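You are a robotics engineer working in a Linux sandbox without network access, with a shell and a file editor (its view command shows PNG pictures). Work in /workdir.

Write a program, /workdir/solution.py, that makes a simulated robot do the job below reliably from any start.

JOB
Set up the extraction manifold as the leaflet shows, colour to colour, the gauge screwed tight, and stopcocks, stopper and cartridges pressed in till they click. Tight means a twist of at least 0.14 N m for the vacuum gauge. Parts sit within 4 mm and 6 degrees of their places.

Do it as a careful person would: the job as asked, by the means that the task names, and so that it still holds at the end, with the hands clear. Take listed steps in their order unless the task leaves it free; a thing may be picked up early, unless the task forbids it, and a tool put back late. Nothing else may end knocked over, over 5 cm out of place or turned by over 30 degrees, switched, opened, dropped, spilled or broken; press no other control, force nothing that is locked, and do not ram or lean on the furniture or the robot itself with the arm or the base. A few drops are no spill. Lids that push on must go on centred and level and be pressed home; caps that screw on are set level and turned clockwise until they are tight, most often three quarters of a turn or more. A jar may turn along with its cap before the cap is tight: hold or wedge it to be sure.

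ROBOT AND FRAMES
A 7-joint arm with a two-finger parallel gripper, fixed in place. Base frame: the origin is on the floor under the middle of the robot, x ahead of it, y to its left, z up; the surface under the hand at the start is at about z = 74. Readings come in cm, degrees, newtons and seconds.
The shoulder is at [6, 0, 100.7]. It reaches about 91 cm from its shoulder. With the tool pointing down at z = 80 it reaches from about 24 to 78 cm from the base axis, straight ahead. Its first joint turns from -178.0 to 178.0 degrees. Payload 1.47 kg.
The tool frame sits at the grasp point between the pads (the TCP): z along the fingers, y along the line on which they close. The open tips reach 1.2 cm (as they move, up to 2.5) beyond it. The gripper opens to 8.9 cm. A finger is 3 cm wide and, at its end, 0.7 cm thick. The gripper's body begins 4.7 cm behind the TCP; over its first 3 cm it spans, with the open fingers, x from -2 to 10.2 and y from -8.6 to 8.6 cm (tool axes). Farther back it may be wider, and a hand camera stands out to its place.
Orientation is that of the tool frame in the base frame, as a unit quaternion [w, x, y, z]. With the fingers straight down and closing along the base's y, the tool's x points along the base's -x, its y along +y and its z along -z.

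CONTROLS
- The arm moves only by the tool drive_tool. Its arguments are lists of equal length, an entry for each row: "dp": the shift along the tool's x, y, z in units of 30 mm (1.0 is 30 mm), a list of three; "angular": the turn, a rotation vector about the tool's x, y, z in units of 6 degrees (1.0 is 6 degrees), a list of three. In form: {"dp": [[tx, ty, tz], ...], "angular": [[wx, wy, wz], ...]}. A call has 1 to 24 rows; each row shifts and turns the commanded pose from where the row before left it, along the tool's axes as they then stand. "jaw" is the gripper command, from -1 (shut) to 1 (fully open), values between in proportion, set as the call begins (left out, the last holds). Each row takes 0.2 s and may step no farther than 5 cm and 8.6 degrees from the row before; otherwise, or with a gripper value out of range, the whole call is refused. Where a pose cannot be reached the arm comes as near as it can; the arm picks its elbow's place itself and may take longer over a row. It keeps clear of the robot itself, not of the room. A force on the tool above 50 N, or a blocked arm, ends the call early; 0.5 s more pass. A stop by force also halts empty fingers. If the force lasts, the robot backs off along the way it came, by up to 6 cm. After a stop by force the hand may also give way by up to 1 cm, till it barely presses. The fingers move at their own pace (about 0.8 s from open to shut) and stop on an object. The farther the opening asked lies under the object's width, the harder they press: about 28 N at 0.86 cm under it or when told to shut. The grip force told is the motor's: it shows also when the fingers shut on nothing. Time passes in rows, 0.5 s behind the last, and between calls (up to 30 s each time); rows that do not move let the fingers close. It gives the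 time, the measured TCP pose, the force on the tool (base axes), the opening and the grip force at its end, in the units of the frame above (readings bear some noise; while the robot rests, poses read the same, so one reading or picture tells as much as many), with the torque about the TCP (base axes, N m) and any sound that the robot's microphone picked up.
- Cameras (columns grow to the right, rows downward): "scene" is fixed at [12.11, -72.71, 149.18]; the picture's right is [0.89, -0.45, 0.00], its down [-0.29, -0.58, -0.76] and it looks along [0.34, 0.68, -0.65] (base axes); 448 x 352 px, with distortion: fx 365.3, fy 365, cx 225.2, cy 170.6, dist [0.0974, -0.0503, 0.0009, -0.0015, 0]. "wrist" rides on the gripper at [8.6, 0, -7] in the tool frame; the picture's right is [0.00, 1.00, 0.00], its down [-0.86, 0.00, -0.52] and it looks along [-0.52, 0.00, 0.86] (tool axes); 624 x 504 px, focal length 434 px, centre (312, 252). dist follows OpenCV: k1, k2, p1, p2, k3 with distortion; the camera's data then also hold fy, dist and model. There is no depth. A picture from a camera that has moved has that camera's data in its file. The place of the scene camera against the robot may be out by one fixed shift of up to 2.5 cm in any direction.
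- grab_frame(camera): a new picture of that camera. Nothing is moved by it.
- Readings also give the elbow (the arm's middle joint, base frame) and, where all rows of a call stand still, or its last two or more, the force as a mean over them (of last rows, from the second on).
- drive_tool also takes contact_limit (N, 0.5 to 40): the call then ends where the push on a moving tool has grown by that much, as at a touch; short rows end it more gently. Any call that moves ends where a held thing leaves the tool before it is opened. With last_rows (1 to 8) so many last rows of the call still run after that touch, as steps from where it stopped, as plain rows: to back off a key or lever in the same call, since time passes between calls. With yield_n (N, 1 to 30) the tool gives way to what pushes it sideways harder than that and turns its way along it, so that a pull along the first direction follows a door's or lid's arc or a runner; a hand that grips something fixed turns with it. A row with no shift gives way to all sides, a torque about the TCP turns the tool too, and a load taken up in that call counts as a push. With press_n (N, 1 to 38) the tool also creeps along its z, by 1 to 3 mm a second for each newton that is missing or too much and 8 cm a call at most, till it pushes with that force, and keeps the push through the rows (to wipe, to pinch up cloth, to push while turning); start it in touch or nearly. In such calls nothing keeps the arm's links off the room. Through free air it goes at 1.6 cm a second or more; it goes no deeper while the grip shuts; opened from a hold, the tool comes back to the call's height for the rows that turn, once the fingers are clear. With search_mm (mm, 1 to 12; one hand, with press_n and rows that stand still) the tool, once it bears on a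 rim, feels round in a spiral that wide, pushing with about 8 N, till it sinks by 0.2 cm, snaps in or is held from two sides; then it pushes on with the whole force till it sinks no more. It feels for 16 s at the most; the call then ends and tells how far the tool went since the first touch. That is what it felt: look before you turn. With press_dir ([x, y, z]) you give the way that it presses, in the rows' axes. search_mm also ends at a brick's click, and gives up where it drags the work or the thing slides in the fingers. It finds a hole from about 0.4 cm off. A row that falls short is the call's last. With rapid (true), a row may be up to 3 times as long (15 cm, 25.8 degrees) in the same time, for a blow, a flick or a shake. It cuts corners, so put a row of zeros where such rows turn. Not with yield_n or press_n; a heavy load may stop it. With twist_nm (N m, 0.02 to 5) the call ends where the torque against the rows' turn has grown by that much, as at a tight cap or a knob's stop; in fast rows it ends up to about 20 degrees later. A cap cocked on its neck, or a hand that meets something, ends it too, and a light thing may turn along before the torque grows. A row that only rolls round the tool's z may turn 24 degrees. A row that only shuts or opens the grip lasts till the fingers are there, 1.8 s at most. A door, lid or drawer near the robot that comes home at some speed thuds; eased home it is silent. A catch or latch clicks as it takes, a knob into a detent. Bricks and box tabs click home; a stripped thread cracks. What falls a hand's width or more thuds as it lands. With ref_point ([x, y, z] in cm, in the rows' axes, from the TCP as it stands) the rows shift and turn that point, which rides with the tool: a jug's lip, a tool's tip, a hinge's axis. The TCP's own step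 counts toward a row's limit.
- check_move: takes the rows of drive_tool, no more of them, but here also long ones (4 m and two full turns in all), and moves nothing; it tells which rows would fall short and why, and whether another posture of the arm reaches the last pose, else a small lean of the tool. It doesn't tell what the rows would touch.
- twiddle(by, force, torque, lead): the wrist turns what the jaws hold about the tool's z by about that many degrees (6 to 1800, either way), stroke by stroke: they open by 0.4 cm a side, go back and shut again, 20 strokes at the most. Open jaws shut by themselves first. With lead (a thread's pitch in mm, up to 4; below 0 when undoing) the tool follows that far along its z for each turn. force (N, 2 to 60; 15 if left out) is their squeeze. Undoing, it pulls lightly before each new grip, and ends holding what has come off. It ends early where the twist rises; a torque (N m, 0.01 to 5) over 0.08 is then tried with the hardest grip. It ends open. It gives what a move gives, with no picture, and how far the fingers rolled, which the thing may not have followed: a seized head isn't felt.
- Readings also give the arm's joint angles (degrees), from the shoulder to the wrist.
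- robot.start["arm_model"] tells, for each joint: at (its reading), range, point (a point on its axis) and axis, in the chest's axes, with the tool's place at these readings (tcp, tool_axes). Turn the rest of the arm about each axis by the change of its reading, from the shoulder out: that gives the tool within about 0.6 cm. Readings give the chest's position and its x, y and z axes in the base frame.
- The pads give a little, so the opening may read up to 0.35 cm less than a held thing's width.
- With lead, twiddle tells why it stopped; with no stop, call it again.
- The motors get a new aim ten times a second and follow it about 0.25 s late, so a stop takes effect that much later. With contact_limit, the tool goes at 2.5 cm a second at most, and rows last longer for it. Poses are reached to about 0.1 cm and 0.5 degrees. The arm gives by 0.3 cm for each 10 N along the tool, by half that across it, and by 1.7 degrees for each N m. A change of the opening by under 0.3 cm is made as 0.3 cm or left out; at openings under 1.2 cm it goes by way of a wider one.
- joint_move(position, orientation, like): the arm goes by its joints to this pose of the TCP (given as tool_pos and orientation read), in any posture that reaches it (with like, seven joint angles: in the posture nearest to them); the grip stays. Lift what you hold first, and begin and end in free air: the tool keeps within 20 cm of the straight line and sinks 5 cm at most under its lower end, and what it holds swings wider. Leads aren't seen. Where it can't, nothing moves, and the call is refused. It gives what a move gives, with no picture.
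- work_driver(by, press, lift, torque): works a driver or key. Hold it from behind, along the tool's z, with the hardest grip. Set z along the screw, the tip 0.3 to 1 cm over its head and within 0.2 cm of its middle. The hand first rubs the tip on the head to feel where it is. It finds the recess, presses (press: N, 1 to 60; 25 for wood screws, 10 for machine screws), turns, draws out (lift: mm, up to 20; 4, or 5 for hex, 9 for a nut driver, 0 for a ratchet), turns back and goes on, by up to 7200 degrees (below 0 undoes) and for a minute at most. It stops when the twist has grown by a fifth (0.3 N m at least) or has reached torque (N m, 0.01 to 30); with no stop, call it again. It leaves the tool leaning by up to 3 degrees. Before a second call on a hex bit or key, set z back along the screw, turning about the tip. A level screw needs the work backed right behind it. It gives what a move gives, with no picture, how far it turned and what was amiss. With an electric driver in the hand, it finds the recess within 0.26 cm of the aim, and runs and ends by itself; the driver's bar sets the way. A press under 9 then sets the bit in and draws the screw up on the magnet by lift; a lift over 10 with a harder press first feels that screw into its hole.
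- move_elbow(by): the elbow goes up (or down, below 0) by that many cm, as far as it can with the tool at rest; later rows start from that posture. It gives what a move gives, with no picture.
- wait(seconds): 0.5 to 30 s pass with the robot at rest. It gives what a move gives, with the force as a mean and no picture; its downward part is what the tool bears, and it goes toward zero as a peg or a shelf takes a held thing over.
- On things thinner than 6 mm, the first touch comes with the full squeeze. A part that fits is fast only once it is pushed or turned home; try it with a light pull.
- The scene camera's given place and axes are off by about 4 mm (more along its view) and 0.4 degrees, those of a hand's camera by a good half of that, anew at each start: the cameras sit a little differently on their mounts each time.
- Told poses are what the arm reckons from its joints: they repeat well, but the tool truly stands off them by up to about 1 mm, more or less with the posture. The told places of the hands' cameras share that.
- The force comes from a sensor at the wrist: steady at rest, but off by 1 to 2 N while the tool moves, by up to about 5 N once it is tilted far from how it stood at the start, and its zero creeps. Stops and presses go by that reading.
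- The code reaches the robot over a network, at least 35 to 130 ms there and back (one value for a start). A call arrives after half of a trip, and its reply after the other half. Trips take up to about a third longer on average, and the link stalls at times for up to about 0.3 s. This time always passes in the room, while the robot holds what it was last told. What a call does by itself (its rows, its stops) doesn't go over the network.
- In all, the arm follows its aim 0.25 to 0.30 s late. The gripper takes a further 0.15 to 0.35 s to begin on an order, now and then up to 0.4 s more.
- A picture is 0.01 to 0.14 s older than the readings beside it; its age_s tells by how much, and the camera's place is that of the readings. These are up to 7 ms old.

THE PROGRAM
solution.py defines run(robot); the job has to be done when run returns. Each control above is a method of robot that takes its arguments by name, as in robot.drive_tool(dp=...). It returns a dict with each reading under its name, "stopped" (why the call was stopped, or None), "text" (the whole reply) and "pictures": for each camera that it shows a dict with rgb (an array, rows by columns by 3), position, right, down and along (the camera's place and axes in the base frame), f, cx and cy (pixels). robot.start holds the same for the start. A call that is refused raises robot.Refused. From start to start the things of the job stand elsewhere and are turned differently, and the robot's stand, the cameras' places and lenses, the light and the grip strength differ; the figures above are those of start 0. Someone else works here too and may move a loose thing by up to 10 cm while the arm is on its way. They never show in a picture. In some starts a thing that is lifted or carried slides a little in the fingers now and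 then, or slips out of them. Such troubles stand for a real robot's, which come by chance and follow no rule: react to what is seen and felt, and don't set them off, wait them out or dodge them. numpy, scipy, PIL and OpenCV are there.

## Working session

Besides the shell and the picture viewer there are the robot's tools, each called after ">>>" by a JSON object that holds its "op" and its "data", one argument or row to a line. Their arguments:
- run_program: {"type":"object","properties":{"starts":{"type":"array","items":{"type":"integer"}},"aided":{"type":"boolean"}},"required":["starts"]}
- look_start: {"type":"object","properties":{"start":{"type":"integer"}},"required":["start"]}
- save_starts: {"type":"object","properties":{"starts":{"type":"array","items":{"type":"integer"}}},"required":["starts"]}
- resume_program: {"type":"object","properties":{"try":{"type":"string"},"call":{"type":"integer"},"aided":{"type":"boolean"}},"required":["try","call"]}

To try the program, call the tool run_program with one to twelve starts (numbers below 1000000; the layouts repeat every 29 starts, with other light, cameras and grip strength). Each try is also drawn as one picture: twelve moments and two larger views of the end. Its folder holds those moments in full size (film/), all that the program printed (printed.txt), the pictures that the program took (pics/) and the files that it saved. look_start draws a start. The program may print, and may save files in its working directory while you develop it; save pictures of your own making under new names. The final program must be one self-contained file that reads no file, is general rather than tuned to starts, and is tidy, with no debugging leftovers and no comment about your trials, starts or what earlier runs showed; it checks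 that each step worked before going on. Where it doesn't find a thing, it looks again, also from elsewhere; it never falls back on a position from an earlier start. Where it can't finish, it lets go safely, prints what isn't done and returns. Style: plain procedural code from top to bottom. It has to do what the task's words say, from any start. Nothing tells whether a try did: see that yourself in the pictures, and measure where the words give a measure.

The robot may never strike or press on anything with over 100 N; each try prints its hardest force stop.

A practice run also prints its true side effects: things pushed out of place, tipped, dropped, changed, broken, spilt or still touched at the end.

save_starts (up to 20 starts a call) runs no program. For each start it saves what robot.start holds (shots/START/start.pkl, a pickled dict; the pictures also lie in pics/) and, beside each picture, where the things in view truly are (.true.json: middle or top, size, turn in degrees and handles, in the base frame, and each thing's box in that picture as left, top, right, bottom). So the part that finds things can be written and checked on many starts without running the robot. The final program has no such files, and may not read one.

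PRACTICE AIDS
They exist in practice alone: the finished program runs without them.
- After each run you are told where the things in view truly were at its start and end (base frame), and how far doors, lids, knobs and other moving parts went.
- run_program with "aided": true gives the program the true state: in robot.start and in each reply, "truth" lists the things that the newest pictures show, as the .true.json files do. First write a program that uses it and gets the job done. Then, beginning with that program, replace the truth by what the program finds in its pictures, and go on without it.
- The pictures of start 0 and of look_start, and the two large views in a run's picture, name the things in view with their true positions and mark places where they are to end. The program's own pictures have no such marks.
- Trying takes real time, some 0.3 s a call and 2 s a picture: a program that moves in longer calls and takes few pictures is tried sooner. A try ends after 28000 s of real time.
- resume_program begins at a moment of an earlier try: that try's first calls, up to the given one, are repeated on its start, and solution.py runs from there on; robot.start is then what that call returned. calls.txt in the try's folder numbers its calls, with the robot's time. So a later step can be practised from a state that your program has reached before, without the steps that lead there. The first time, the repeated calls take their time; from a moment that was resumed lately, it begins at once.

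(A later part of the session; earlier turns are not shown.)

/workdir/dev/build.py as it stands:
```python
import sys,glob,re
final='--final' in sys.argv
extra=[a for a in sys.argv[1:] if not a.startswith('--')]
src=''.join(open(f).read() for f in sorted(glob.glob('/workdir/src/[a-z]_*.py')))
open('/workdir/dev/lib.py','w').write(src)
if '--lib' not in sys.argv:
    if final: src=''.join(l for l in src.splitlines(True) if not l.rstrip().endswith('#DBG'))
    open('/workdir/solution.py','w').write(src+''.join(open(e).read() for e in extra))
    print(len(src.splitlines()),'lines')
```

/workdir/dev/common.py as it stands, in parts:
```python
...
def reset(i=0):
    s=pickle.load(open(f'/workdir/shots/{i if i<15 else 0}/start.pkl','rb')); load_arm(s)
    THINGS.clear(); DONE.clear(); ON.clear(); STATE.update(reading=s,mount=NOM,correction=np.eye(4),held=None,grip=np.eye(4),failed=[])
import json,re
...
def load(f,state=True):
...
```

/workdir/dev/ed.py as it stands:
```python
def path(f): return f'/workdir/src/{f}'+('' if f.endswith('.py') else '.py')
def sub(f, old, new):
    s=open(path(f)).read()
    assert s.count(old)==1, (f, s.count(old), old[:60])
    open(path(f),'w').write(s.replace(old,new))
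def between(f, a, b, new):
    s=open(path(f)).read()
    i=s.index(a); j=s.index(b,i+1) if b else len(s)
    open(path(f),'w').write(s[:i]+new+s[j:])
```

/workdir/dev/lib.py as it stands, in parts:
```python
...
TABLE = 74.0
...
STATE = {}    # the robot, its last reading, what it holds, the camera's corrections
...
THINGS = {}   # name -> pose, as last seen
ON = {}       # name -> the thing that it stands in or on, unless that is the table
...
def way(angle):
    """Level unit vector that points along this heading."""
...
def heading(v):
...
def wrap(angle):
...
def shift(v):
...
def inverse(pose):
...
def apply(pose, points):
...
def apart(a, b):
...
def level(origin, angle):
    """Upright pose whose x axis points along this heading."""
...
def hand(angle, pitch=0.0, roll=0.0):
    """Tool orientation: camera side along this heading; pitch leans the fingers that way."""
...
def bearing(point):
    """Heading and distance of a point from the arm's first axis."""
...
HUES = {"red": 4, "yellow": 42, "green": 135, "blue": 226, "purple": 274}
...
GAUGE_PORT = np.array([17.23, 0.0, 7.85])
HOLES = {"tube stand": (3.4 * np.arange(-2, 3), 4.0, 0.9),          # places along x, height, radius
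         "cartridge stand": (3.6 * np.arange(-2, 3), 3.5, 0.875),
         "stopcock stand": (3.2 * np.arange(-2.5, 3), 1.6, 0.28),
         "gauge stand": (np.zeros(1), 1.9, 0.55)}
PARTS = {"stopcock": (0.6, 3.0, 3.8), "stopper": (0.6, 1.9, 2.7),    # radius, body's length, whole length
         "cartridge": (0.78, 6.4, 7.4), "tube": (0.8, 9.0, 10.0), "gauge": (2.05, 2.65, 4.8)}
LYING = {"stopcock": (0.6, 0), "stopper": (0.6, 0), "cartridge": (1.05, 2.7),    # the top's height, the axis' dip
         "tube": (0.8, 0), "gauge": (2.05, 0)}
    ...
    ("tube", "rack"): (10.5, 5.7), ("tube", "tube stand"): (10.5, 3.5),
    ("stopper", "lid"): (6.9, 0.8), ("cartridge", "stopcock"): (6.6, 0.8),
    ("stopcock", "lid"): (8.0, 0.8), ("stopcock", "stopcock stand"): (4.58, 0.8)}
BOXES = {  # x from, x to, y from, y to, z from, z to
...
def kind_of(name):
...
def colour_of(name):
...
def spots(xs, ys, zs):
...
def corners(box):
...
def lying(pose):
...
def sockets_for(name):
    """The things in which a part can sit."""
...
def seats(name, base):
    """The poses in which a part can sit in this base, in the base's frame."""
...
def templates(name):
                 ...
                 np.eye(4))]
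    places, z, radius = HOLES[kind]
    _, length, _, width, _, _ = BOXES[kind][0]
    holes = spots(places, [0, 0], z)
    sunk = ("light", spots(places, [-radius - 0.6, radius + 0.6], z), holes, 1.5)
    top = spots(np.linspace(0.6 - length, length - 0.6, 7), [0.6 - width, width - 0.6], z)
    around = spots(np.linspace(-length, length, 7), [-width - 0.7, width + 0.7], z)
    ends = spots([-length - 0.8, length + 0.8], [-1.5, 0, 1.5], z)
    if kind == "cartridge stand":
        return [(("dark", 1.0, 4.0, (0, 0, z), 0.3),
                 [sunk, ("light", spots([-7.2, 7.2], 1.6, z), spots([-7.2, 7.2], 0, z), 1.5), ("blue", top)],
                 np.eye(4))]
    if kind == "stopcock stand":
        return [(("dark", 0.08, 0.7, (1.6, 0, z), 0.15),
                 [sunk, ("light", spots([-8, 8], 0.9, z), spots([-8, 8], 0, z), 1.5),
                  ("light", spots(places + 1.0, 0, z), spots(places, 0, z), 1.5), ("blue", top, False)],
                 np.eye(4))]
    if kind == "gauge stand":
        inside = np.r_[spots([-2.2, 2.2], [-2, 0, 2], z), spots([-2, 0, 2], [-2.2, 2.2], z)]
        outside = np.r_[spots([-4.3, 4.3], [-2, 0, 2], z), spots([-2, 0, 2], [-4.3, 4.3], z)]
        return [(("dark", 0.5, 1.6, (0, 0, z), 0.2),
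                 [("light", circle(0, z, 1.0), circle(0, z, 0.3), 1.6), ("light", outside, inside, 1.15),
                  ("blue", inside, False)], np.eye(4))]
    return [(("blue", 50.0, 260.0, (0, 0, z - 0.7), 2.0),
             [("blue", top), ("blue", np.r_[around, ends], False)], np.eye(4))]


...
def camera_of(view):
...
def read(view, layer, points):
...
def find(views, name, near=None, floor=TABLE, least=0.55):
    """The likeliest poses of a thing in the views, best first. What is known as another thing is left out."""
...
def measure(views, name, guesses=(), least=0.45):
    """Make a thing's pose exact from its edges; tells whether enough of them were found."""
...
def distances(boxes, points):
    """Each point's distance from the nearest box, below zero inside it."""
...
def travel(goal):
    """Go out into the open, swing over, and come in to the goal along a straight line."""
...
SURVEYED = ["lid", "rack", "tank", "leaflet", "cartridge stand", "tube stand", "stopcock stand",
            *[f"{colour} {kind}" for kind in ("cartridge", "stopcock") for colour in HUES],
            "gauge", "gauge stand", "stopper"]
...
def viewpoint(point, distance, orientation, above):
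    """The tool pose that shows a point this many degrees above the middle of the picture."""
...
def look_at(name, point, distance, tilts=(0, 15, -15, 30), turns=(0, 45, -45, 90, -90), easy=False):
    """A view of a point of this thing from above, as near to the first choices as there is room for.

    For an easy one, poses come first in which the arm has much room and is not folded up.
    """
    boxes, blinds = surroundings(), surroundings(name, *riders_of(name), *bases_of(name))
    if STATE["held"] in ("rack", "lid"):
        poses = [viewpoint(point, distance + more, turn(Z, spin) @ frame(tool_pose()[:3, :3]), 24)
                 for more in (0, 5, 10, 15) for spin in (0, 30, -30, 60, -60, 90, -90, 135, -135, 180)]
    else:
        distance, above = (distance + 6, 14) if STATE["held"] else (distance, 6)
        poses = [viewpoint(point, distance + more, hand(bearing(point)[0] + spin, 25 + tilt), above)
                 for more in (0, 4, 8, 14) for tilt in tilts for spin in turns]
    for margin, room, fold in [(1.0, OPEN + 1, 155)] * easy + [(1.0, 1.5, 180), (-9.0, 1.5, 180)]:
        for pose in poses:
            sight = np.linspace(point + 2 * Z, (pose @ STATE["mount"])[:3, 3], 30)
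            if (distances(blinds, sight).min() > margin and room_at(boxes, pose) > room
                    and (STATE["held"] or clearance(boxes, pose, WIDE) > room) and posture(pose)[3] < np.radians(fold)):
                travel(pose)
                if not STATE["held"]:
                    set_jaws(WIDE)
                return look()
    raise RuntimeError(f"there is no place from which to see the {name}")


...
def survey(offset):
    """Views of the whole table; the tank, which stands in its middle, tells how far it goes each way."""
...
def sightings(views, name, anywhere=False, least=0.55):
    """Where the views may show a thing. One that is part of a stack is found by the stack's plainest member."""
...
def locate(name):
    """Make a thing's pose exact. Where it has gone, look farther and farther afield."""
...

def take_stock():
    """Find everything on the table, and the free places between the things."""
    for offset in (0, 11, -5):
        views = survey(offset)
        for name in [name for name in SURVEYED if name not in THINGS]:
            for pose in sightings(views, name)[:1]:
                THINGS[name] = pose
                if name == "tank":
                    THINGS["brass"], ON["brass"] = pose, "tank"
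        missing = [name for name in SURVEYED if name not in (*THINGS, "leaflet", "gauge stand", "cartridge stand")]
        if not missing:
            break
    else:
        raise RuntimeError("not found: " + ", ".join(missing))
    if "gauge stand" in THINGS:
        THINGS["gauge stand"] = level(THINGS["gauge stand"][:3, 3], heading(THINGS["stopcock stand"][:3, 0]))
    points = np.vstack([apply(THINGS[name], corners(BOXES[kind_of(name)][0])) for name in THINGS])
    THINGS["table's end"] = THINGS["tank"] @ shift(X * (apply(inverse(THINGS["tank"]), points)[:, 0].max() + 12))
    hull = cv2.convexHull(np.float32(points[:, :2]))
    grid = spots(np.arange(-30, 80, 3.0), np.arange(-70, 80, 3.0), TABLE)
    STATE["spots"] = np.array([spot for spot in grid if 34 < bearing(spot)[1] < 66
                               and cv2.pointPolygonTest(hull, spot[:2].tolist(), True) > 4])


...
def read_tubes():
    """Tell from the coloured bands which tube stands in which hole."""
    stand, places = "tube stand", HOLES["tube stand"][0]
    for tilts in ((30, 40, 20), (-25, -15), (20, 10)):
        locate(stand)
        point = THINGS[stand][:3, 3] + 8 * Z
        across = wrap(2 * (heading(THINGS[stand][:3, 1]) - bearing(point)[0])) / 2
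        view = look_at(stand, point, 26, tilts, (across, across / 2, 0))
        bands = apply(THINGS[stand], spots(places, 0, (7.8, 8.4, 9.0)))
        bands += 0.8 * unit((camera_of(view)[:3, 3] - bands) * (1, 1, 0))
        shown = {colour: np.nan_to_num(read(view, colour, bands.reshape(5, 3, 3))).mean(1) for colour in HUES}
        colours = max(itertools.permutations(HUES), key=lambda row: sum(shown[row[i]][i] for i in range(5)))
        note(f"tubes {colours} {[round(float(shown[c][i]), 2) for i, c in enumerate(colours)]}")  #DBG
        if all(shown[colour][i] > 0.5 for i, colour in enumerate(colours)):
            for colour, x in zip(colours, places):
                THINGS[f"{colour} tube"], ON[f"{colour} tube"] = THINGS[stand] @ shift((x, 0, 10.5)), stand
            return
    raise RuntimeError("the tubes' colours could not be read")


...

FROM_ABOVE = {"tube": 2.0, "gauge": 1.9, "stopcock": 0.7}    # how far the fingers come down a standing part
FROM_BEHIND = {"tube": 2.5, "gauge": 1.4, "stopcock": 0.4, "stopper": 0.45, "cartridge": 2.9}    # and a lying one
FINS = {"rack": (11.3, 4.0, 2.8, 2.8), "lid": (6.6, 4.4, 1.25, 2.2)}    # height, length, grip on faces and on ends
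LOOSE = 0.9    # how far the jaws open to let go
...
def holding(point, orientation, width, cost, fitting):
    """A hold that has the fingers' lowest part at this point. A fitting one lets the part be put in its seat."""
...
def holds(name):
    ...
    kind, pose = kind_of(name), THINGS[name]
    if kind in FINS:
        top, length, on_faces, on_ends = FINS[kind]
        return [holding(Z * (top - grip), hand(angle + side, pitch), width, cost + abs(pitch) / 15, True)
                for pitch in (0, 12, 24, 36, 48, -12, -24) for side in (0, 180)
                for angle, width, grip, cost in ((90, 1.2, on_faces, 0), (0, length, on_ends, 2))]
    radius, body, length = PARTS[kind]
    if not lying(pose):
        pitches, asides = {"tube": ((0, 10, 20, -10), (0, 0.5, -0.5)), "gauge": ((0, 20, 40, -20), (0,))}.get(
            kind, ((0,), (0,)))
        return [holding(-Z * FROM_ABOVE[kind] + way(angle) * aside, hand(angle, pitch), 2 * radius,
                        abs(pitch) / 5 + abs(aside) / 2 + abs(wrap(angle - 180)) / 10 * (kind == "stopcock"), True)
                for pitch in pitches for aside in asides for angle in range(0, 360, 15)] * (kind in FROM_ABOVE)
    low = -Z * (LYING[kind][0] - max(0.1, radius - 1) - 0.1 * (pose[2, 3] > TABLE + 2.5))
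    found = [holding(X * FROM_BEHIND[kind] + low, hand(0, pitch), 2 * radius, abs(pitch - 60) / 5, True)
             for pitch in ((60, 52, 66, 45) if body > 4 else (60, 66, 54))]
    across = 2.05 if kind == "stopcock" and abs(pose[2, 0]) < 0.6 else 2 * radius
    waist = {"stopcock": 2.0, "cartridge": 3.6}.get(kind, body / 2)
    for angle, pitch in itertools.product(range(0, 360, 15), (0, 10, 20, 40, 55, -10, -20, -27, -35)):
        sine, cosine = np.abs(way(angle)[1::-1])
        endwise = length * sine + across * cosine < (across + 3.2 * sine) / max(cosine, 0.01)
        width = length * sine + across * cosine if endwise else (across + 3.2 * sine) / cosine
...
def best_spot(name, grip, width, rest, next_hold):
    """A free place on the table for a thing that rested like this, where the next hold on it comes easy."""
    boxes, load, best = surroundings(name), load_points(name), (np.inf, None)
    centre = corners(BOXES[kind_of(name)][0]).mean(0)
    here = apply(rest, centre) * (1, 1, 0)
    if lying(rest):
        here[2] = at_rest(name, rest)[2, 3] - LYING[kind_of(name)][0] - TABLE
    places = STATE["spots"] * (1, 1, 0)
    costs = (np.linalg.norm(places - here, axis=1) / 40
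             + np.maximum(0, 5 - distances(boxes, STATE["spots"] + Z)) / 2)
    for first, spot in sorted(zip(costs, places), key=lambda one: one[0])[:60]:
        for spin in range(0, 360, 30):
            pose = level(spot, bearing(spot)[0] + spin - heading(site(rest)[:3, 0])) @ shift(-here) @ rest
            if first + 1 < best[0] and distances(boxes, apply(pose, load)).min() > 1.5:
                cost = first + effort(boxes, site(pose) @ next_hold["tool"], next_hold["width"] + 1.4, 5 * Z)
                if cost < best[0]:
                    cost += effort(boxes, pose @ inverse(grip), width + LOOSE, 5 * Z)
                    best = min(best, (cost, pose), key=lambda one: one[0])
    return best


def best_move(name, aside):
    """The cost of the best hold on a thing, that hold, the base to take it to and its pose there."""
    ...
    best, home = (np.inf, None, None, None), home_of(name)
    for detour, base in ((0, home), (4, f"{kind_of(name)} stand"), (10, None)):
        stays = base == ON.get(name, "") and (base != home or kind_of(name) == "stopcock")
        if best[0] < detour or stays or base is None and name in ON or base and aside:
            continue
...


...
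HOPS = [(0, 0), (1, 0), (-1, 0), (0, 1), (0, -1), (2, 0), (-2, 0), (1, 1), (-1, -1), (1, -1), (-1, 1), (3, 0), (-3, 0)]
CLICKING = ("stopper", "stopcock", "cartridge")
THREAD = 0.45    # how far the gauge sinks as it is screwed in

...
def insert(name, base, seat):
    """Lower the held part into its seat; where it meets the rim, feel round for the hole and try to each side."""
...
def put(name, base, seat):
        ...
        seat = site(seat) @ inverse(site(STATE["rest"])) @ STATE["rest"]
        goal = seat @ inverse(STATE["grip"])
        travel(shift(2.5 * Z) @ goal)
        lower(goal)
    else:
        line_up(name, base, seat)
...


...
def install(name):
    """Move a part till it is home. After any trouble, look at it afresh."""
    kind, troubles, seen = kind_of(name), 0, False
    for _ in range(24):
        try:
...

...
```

View /workdir/v/b.png

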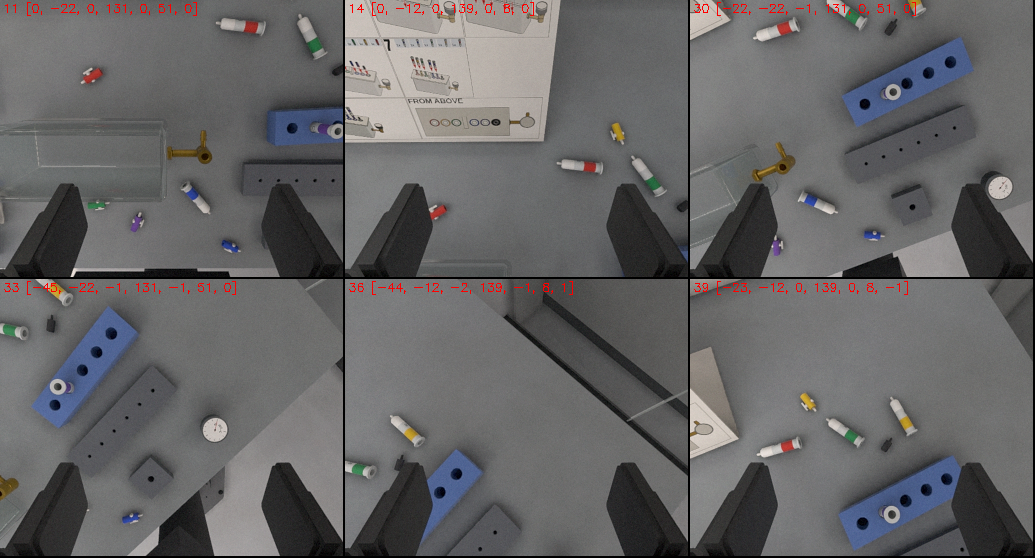

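View /workdir/v/a.png

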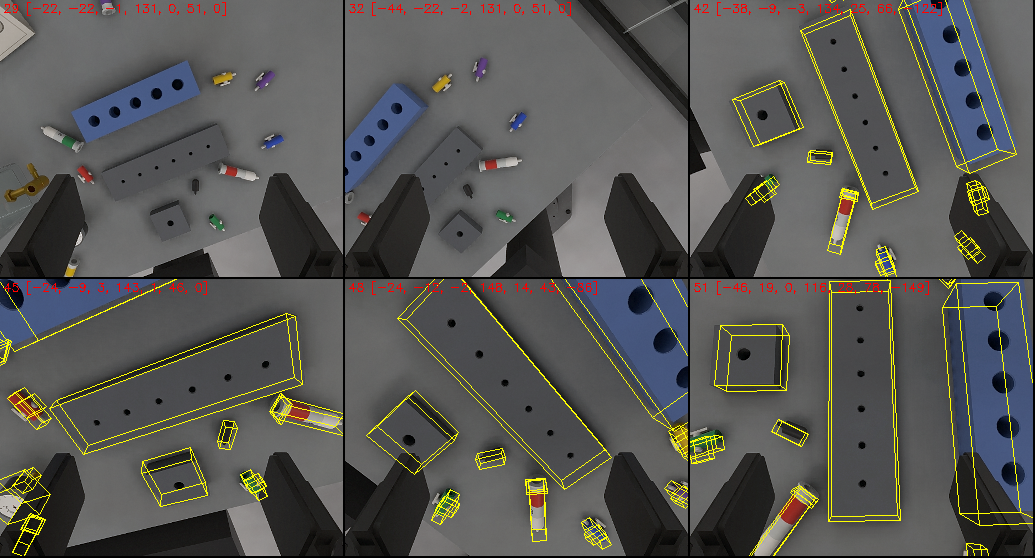

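```bash
cd /workdir/dev; python lg.py 25 20 500 546 | grep -v deviates | cut -c1-150; python lg.py 25 20 "gauge" | grep -v deviates | cut -c1-150|head -20;  python lg.py 25 16 "purple stopcock" | grep -v deviates | cut -c1-150|head -50; B=1 python t_pics.py 25 20 0.55 3 510 515 526 529
```

```text
510 m red sc .78 d[.04 .14 -.01] r[.7 0 -.5] at [47.82 36.86 74.59]
510 plan red sc -> sc stand cost 8.4 ease 1 berth .15 hold 2.7 w1.2 pitch 54 head 0 seat [4.8 0 4.6] -120
515 m red sc .88 d[.02 0 -.01] r[-.2 0 .2] at [47.82 36.83 74.59]
517 touch .03
519 gap .0 for 1.2
520 TROUBLE red sc: the fingers did not get a true hold on the red sc
526 m lid 1.00 d[-.14 .07 -.02] r[0 0 -.2] at [46.98 12.43 83.98]
526 m red sc .31 d[.91 -.44 0] r[-47.2 -2.4 6.7] at [47.54 35.86 74.6]
526 m red sc .87 d[.34 .23 0] r[-164.6 3.5 -.5] at [48.71 34.25 74.6]
529 m red sc .86 d[-.16 .21 0] r[-1.659e+02 3.800e+00 -1.000e-01] at [48.65 34.18 74.6]
529 m red sc .86 d[.09 -.03 0] r[-1.5 0 -.1] at [48.65 34.18 74.6]
529 plan red sc -> None cost 12.5 ease 1 berth .15 hold .5 w2.1 pitch 0 head 180 seat [47.7 36.9 74.6] -80
534 m red sc .80 d[-.02 .03 0] r[-2.9 0 .1] at [48.69 34.19 74.6]
537 gap 2.03 for 2.0500000000000003
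546 m red sc .76 d[.1 .19 -.01] r[.3 0 -.7] at [47.88 36.81 74.59]
546 plan red sc -> None cost 12.5 ease 1 berth .15 hold .5 w2.1 pitch 0 head 180 seat [47.7 36.9 74.6] -80
58 === gauge
61 m tank .85 d[-1.19 .01 -.05] r[.2 .1 4.1] at [47. 12.55 73.95]
61 m tank .85 d[-1.21 -.27 -.05] r[.2 .2 3.7] at [47. 12.55 73.95]
64 m gauge .86 d[.03 .02 0] r[0 0 0] at [58.07 -7.11 78.8]
64 m gauge .09 d[-.28 -.04 0] r[0 0 0] at [57.65 -7.24 85.55]
64 m gauge .09 d[-.28 -.04 0] r[0 0 0] at [57.65 -7.24 85.55]
64 m gauge .32 d[.14 .01 0] r[0 0 0] at [58.01 -7.16 79.6]
64 m gauge .32 d[.11 .05 0] r[0 0 0] at [58. -7.14 79.6]
64 m gauge .32 d[.12 .03 0] r[0 0 0] at [57.99 -7.14 79.6]
64 m gauge .86 d[.23 -.1 0] r[0 0 0] at [58.07 -7.11 78.8]
64 plan gauge -> brass cost .6 ease 1 berth .15 hold .0 w4.1 pitch 0 head -15 seat [17.2 0 11.6] 30
68 m gauge .00 d[0 .08 0] r[0 0 0] at [58.07 -7.04 78.8]
72 m gauge .51 d[.21 -.18 0] r[-.8 -.1 -.1] at [60.47 -17.64 76.05]
72 m gauge .00 d[.06 .11 0] r[0 0 0] at [58.13 -7. 78.8]
72 m purple sc .00 d[0 0 0] r[180 0 0] at [57.56 -20.74 74.6]
73 TROUBLE gauge: the gauge was not where it had been
77 m tank .84 d[-.98 -.04 -.02] r[.2 .1 3.2] at [47.01 12.54 73.98]
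77 m tank .84 d[0 -.01 -.02] r[.2 .1 0] at [47. 12.54 73.98]
80 m gauge .55 d[.16 .4 .01] r[-7.8 0 -4.] at [60.51 -17.64 76.06]
80 m gauge .56 d[0 -.04 .01] r[-.7 -.1 -.2] at [60.51 -17.64 76.06]
791 === purple sc
796 m purple sc .86 d[.02 -.01 -.01] r[-1.655e+02 -2.700e+00 1.000e-01] at [56.75 -3.25 74.59]
796 m purple sc .85 d[-.03 .15 -.01] r[-165.3 3.8 -.4] at [56.75 -3.25 74.59]
796 m ct stand 1.00 d[.35 .3 -.03] r[0 0 .7] at [57.49 -18.46 73.97]
796 plan purple sc -> None cost 16.8 ease 1 berth .15 hold 4.0 w2.0 pitch -10 head -0 seat [66.2 3.1 74.6] 95
801 m purple sc .70 d[.03 -.03 -.01] r[2.2 0 0] at [56.75 -3.28 74.59]
804 gap 2.08 for 2.05
813 m purple sc .80 d[.06 .13 0] r[1.1 0 .6] at [66.03 3.15 74.6]
813 plan purple sc -> sc stand cost 6.7 ease 1 berth .15 hold 1.6 w1.2 pitch 60 head 0 seat [-4.8 0 4.6] 60
820 m purple sc .75 d[-.1 .03 -.02] r[-4.4 0 .1] at [66.01 3.05 74.58]
826 gap 1.21 for 1.2
829 refused a move was refused: it found no way there; nothing moved
830 drive_tool: stopped in row 4: the held thing left the tool; the commande heard thud F[-.6, .7, 1.6] at [65.39, .2, 87.61]
830 TROUBLE purple sc: the purple sc slipped out of the fingers
834 m lid .98 d[-.11 .03 -.04] r[0 0 0] at [51.82 17.43 83.96]
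834 m lid .98 d[0 .01 -.04] r[0 0 0] at [51.82 17.43 83.96]
834 m purple sc .00 d[0 0 0] r[90 0 0] at [65.03 1.05 74.6]
834 m purple sc .85 d[-.03 -.27 -.01] r[-21.6 -.5 3.] at [70.46 13.04 74.59]
837 m purple sc .89 d[-.02 -.21 0] r[-14.3 .2 2.5] at [70.47 13. 74.6]
837 m purple sc .89 d[-.04 .01 -.01] r[6.9 -.1 -.3] at [70.47 13. 74.59]
837 plan purple sc -> None cost 17.9 ease 1 berth .15 hold 5.0 w2.0 pitch -27 head -0 seat [66.2 3.1 74.6] 95
842 m purple sc .80 d[.1 -.04 -.02] r[-1.9 0 0] at [70.44 13.1 74.58]
845 drive_tool: stopped in row 1: the held thing left the tool; the commande heard None F[.0, 1.0, 2.6] at [68.25, 16.03, 77.35]
845 gap .0 for 2.05
846 TROUBLE purple sc: the fingers did not get a true hold on the purple sc
851 m lid .98 d[-.15 .03 -.05] r[0 0 0] at [51.81 17.42 83.95]
851 m lid .98 d[-.01 -.02 -.05] r[0 0 0] at [51.81 17.42 83.95]
854 m purple sc .91 d[-.02 -.17 -.01] r[-14.3 .1 1.1] at [70.47 12.83 74.59]
854 m purple sc .91 d[-.23 .15 -.01] r[1.7 0 -.1] at [70.47 12.83 74.59]
854 plan purple sc -> None cost 18.1 ease 1 berth .15 hold 5.3 w2.1 pitch 0 head 180 seat [66.2 3.1 74.6] 95
859 m purple sc .70 d[-.03 -.01 -.02] r[3.8 0 .3] at [70.5 12.82 74.58]
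862 gap 1.21 for 2.0500000000000003
871 m purple sc .73 d[-.07 -.07 -.01] r[.7 0 .3] at [66.23 3.05 74.59]
871 plan purple sc -> sc stand cost 8.1 ease 1 berth .15 hold 3.0 w1.2 pitch 66 head 0 seat [-1.6 0 4.6] 60
879 m purple sc .78 d[-.01 -.02 -.03] r[-.6 0 -.1] at [66.25 3.04 74.57]
885 gap 1.15 for 1.2
895 m purple sc .53 d[.02 .01 -.08] r[-1.2 -.6 0] at [45.86 -20.15 80.72]
895 m sc stand .99 d[.12 .06 -.07] r[-.1 0 0] at [45.98 -18.46 73.93]
899 hop (0, 0) h.05 off [-.04 .03]
903 m purple sc .76 d[-.08 -.02 0] r[.1 .1 8.4] at [45.9 -20.07 78.51]
903 seated purple sc [.06 .06 0] [-.1 -.1 8.4]
903 plan purple sc -> lid cost 2.7 ease 1 berth .15 hold .0 w1.2 pitch 0 head 180 seat [5.5 0 8.] -90
907 m purple sc .86 d[0 .05 .03] r[0 0 2.6] at [45.9 -20.02 78.54]
910 gap 1.24 for 1.2
915 m lid .95 d[.03 .01 -.05] r[-.1 .1 0] at [51.84 17.42 83.95]
921 handle gain -148 at 0
921 m purple sc .58 d[.02 -.03 -.01] r[-.2 -.1 -.9] at [51.79 11.97 94.25]
921 m lid .90 d[-.01 -.01 -.05] r[-.1 .2 0] at [51.83 17.41 83.95]
925 hop (0, 0) h.06 off [-.01 -.01]
926 press 12 F[-1.5, .3, 10.8] at [51.94 11.94 92.03]
```

```bash
cd /workdir; python - <<'EOF'
import sys; sys.path.insert(0,'dev')
from ed import *
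sub('b_things','''    ("stopper", "lid"): (6.9, 0.8), ("cartridge", "stopcock"): (6.6, 0.8),
''','''    ("stopper", "lid"): (6.9, 0.8), ("stopper", "stopcock stand"): (3.48, 0.8),
    ("cartridge", "stopcock"): (6.6, 0.8), ("cartridge", "cartridge stand"): (7.9, 3.0),
''')
between('b_things','''    if kind == "cartridge stand":
        return [(("dark", 1.0''','''    if kind == "stopcock stand":''','''    block = ("blue", 50.0, 260.0, (0, 0, z - 0.7), 2.0), [("blue", top), ("blue", np.r_[around, ends], False)]
    if kind == "cartridge stand":
        return [(("dark", 1.0, 4.0, (0, 0, z), 0.3),
                 [sunk, ("light", spots([-7.2, 7.2], 1.6, z), spots([-7.2, 7.2], 0, z), 1.5), ("blue", top)],
                 np.eye(4)),
                (block[0], block[1] + [sunk], np.eye(4))]
''')
sub('b_things','''    return [(("blue", 50.0, 260.0, (0, 0, z - 0.7), 2.0),
             [("blue", top), ("blue", np.r_[around, ends], False)], np.eye(4))]
''','''    return [(*block, np.eye(4))]
''')
# holds
sub('f_planning','''FROM_ABOVE = {"tube": 2.0, "gauge": 1.9, "stopcock": 0.7}    # how far the fingers come down a standing part
FROM_BEHIND = {"tube": 2.5, "gauge": 1.4, "stopcock": 0.4, "stopper": 0.45, "cartridge": 2.9}    # and a lying one
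''','''# How far the fingers come down a standing part and along a lying one; their pitches and offsets on a standing one.
FROM_ABOVE = {"tube": 2.0, "gauge": 1.9, "stopcock": 0.7, "stopper": 1.3, "cartridge": 4.05}
FROM_BEHIND = {"tube": 2.5, "gauge": 1.4, "stopcock": 0.4, "stopper": 0.45, "cartridge": 2.9}
SLANTS = {"tube": list(itertools.product((0, 10, 20, -10), (0, 0.5, -0.5))),
          "gauge": [(0, 0), (20, 0), (40, 0), (-20, 0)], "stopcock": [(0, 0)], "stopper": [(0, 0)],
          "cartridge": [(-30, 2.15), (-38, 1.75), (-45, 1.4)]}    # these keep beside its flange
''')
between('f_planning','''        pitches, asides = {"tube"''','''    low = -Z * (LYING''','''        pitch_0, aside_0 = SLANTS[kind][0]
        return [holding(-Z * FROM_ABOVE[kind] + way(angle) * aside, hand(angle, pitch), 2 * radius,
                        abs(pitch - pitch_0) / 5 + abs(aside - aside_0) / 2
                        + abs(wrap(angle - 180)) / 10 * (kind == "stopcock"), True)
                for pitch, aside in SLANTS[kind] for angle in range(0, 360, 15)]
''')
sub('f_planning','''    costs = (np.linalg.norm(places - here, axis=1) / 40
             + np.maximum(0, 5 - distances(boxes, STATE["spots"] + Z)) / 2)
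''','''    costs = (np.linalg.norm(places - here, axis=1) / 40
             + np.maximum(0, 5 - distances(boxes, STATE["spots"] + Z)) / 2
             + 4 * sum(np.linalg.norm((places - old)[:, :2], axis=1) < 5 for old in STATE["tried"]))
''')
sub('f_planning','''    for detour, base in ((0, home), (4, f"{kind_of(name)} stand"), (10, None)):
''','''    stand = [(4, f"{kind_of(name)} stand")] * (kind_of(name) != "cartridge")
    for detour, base in [(0, home), *stand, (10 + 3 * len(STATE["tried"]), None)]:
''')
sub('g_handling','''        travel(shift(2.5 * Z) @ goal)
''','''        STATE["tried"].append(middle_of(name, seat))
        travel(shift(2.5 * Z) @ goal)
''') if False else None
sub('g_handling','''        goal = seat @ inverse(STATE["grip"])
        travel(shift(2.5 * Z) @ goal)
''','''        goal = seat @ inverse(STATE["grip"])
        STATE["tried"].append(seat[:3, 3])
        travel(shift(2.5 * Z) @ goal)
''')
sub('h_steps','''    kind, troubles, seen = kind_of(name), 0, False
''','''    kind, troubles, seen, STATE["tried"] = kind_of(name), 0, False, []
''')
# looking
sub('e_looking','''        poses = [viewpoint(point, distance + more, hand(bearing(point)[0] + spin, 25 + tilt), above)
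                 for more in (0, 4, 8, 14) for tilt in tilts for spin in turns]
''','''        choices = [*itertools.product((0, 4, 8, 14), tilts, turns),
                   *itertools.product((0, 8, 14), (0, -15, 15, -30), (0, 45, -45, 90, -90, 135, -135))]
        poses = [viewpoint(point, distance + more, hand(bearing(point)[0] + spin, 25 + tilt), above)
                 for more, tilt, spin in choices]
''')
between('e_looking','''def take_stock():''','''    points = np.vstack([apply(THINGS[name], corners(''','''def look_across(stand, height, tilts):
    """A slanting view that shows the things in a stand side by side."""
    locate(stand)
    point = THINGS[stand][:3, 3] + height * Z
    across = wrap(2 * (heading(THINGS[stand][:3, 1]) - bearing(point)[0])) / 2
    return look_at(stand, point, 26, tilts, (across, across / 2, 0))


def colour_at(view, colour, point, radius):
    """How much of this colour the view shows on the near side of an upright part, round this point of its axis."""
    near = heading(camera_of(view)[:3, 3] - point)
    points = [point + radius * way(near + aside) + Z * up for aside in (-25, 0, 25) for up in (-0.3, 0.3)]
    return np.nan_to_num(read(view, colour, np.array([points]))).mean()


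def search_stand(name):
    """Look for a part in the holes of its stand."""
    for stand in [base for base in sockets_for(name) if base in HOLES]:
        view = look_across(stand, 4, (30, 40, -25, 20))
        measure([view], stand)
        guesses = [THINGS[stand] @ seat for seat in seats(name, stand) if heading(seat[:3, 0]) == 0]
        guesses = [pose for pose in guesses if name == "stopper"
                   or colour_at(view, colour_of(name), pose[:3, 3] - 1.5 * Z, PARTS[kind_of(name)][0]) > 0.4]
        if guesses and measure([view], name, guesses):
            ON[name] = stand


def take_stock():
    """Find everything on the table and in the stands, and the free places between the things."""
    for offset in (0, 11, -5):
        views = survey(offset)
        for name in [name for name in SURVEYED if name not in THINGS]:
            for pose in sightings(views, name)[:1]:
                THINGS[name] = pose
                if name == "tank":
                    THINGS["brass"], ON["brass"] = pose, "tank"
        for name in [name for name in SURVEYED if name not in THINGS and kind_of(name) in CLICKING]:
            search_stand(name)
        missing = [name for name in SURVEYED if name not in (*THINGS, "leaflet", "gauge stand", "cartridge stand")]
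        if not missing:
            break
    else:
        raise RuntimeError("not found: " + ", ".join(missing))
    if "gauge stand" in THINGS or not lying(THINGS["gauge"]):    # where it is not seen, the gauge may stand in it
        place = THINGS.get("gauge stand", THINGS["gauge"])
        THINGS["gauge stand"] = level((*place[:2, 3], TABLE), heading(THINGS["stopcock stand"][:3, 0]))
''')
between('e_looking','''        locate(stand)
        point = THINGS[stand][:3, 3] + 8 * Z''','''        colours = max(''','''        view = look_across(stand, 8, tilts)
        shown = {colour: [colour_at(view, colour, apply(THINGS[stand], (x, 0, 8.4)), 0.8) for x in places]
                 for colour in HUES}
''')
sub('g_handling','''CLICKING = ("stopper", "stopcock", "cartridge")
''','')
sub('b_things','''LYING = {''','''CLICKING = ("stopper", "stopcock", "cartridge")
LYING = {''')
EOF
sed -i 's/grip=np.eye(4),failed=\[\])/grip=np.eye(4),failed=[],tried=[])/' dev/common.py
cd dev; cat > t_stands.py <<'EOF'
"""stands found from the first survey of every recorded run, against what the run later held them to be"""
from common import *
for D in sys.argv[1:]:
    st=int(D.split('start')[1]); reset(st)
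    fs=sorted(glob.glob(f'/workdir/runs/{D}/v*.pkl')); ref=pickle.load(open(fs[min(20,len(fs)-1)],'rb'))['things']
    vs=[load(f,False) for f in fs[:11]]; STATE['held']=None; out=[]
    for n in SURVEYED[:3]:
        if n in ref: THINGS[n]=ref[n]
    for n in ('cartridge stand','tube stand','stopcock stand'):
        t=time.time(); ps=find(vs,n)
        if ps: THINGS[n]=ps[0]
        sc=sorted([(round(s,2),round(apart(p,ref[n]),1) if n in ref else -1) for s,p in STATE['found']],reverse=True)
        wrong=[s for s in sc if s[1]>1.5]
        out.append(f"{n[:4]} best {sc[:1]} wrong {wrong[:1]} {time.time()-t:.0f}s".replace('np.float64',''))
    print(D,' | '.join(out),flush=True)
EOF
(python t_stands.py $(ls ../runs | grep 025_) > /tmp/d0.txt 2>&1 &); sleep 2; python t_stands.py $(ls ../runs | grep 024_); cat /tmp/d0.txt
```

```text
024_start11 cart best [((0.95), (0.3))] wrong [((0.79), (3.4))] 2s | tube best [((0.91), (0.0))] wrong [((0.9), (1.9))] 0s | stop best [((1.08), (1.0))] wrong [((0.81), (44.6))] 4s
024_start13 cart best [((1.03), (0.0))] wrong [((0.83), (4.7))] 2s | tube best [((0.99), (0.0))] wrong [((0.81), (3.8))] 0s | stop best [((1.03), (0.2))] wrong [((0.85), (44.1))] 4s
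024_start14 cart best [((1.03), (0.0))] wrong [((0.82), (3.9))] 2s | tube best [((0.97), (0.0))] wrong [((0.74), (2.2))] 0s | stop best [((1.03), (0.3))] wrong [((0.75), (66.2))] 4s
024_start30 cart best [((1.03), (0.5))] wrong [((0.93), (3.6))] 2s | tube best [((0.93), (0.0))] wrong [((0.88), (3.9))] 0s | stop best [((1.03), (0.4))] wrong [((0.8), (39.7))] 4s
024_start31 cart best [((1.03), (0.1))] wrong [((0.87), (3.8))] 2s | tube best [((0.95), (0.0))] wrong [] 0s | stop best [((1.08), (0.3))] wrong [((0.89), (6.3))] 4s
024_start32 cart best [((0.95), (0.0))] wrong [((0.81), (3.9))] 2s | tube best [((0.95), (0.6))] wrong [((0.83), (4.3))] 0s | stop best [((1.03), (0.4))] wrong [((0.75), (6.4))] 4s
024_start34 cart best [((1.03), (0.5))] wrong [((0.77), (7.3))] 2s | tube best [((1.0), (0.0))] wrong [((0.79), (4.5))] 0s | stop best [((1.03), (0.3))] wrong [((0.94), (3.0))] 5s
024_start35 cart best [((0.95), (0.5))] wrong [((0.86), (3.8))] 2s | tube best [((0.95), (0.0))] wrong [((0.91), (2.8))] 0s | stop best [((1.1), (0.4))] wrong [((1.01), (3.7))] 3s
024_start36 cart best [((1.03), (0.0))] wrong [((0.84), (2.8))] 2s | tube best [((0.95), (0.0))] wrong [] 0s | stop best [((1.03), (0.1))] wrong [((0.86), (2.9))] 5s
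024_start38 cart best [((0.95), (0.4))] wrong [((0.77), (6.6))] 2s | tube best [((0.95), (0.0))] wrong [((0.87), (3.3))] 0s | stop best [((1.03), (0.5))] wrong [((0.75), (48.1))] 3s
024_start39 cart best [((1.03), (0.0))] wrong [((0.85), (3.4))] 2s | tube best [((1.0), (0.0))] wrong [((0.75), (4.8))] 0s | stop best [((1.03), (0.5))] wrong [((0.75), (59.0))] 4s
024_start41 cart best [((0.95), (0.4))] wrong [((0.78), (3.9))] 2s | tube best [((0.95), (0.0))] wrong [((0.92), (2.6))] 0s | stop best [((1.1), (0.5))] wrong [((0.93), (6.0))] 4s
025_start15 cart best [((1.03), (0.0))] wrong [((0.91), (3.4))] 2s | tube best [((0.93), (0.0))] wrong [] 0s | stop best [((1.06), (0.4))] wrong [((0.73), (61.0))] 4s
025_start16 cart best [((1.01), (0.1))] wrong [((0.86), (3.4))] 2s | tube best [((0.95), (0.0))] wrong [((0.84), (2.8))] 0s | stop best [((1.03), (0.2))] wrong [((0.84), (37.2))] 5s
025_start17 cart best [((1.06), (0.0))] wrong [((0.91), (4.2))] 2s | tube best [((1.01), (0.0))] wrong [((0.93), (2.9))] 0s | stop best [((0.95), (0.6))] wrong [((0.85), (60.2))] 6s
025_start18 cart best [((1.03), (0.0))] wrong [((0.84), (2.8))] 2s | tube best [((0.99), (0.0))] wrong [((0.76), (4.8))] 0s | stop best [((1.03), (0.3))] wrong [((0.88), (48.5))] 4s
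025_start19 cart best [((0.95), (0.5))] wrong [((0.89), (3.8))] 2s | tube best [((0.92), (0.0))] wrong [] 0s | stop best [((1.06), (0.0))] wrong [((0.75), (54.0))] 5s
025_start20 cart best [((1.03), (0.4))] wrong [((0.91), (3.4))] 2s | tube best [((0.96), (0.0))] wrong [] 0s | stop best [((1.03), (0.2))] wrong [((0.84), (41.6))] 5s
025_start21 cart best [((1.03), (0.0))] wrong [((0.78), (4.1))] 2s | tube best [((0.95), (0.4))] wrong [((0.92), (2.3))] 0s | stop best [((1.03), (0.2))] wrong [((0.76), (54.0))] 3s
025_start22 cart best [((1.01), (0.6))] wrong [((0.74), (2.8))] 2s | tube best [((0.99), (0.0))] wrong [((0.86), (2.5))] 0s | stop best [((1.03), (0.1))] wrong [((0.75), (66.5))] 4s
```

```bash
cd /workdir; ls; wc -l src/*; python dev/build.py; wc -l solution.py
```

```text
dev
pics
runs
shots
solution.py
src
src_024
start0
v
  178 src/a_base.py
  317 src/b_things.py
  478 src/c_vision.py
  201 src/d_motion.py
  236 src/e_looking.py
  174 src/f_planning.py
  282 src/g_handling.py
   78 src/h_steps.py
 1944 total
1944 lines
1944 solution.py
```

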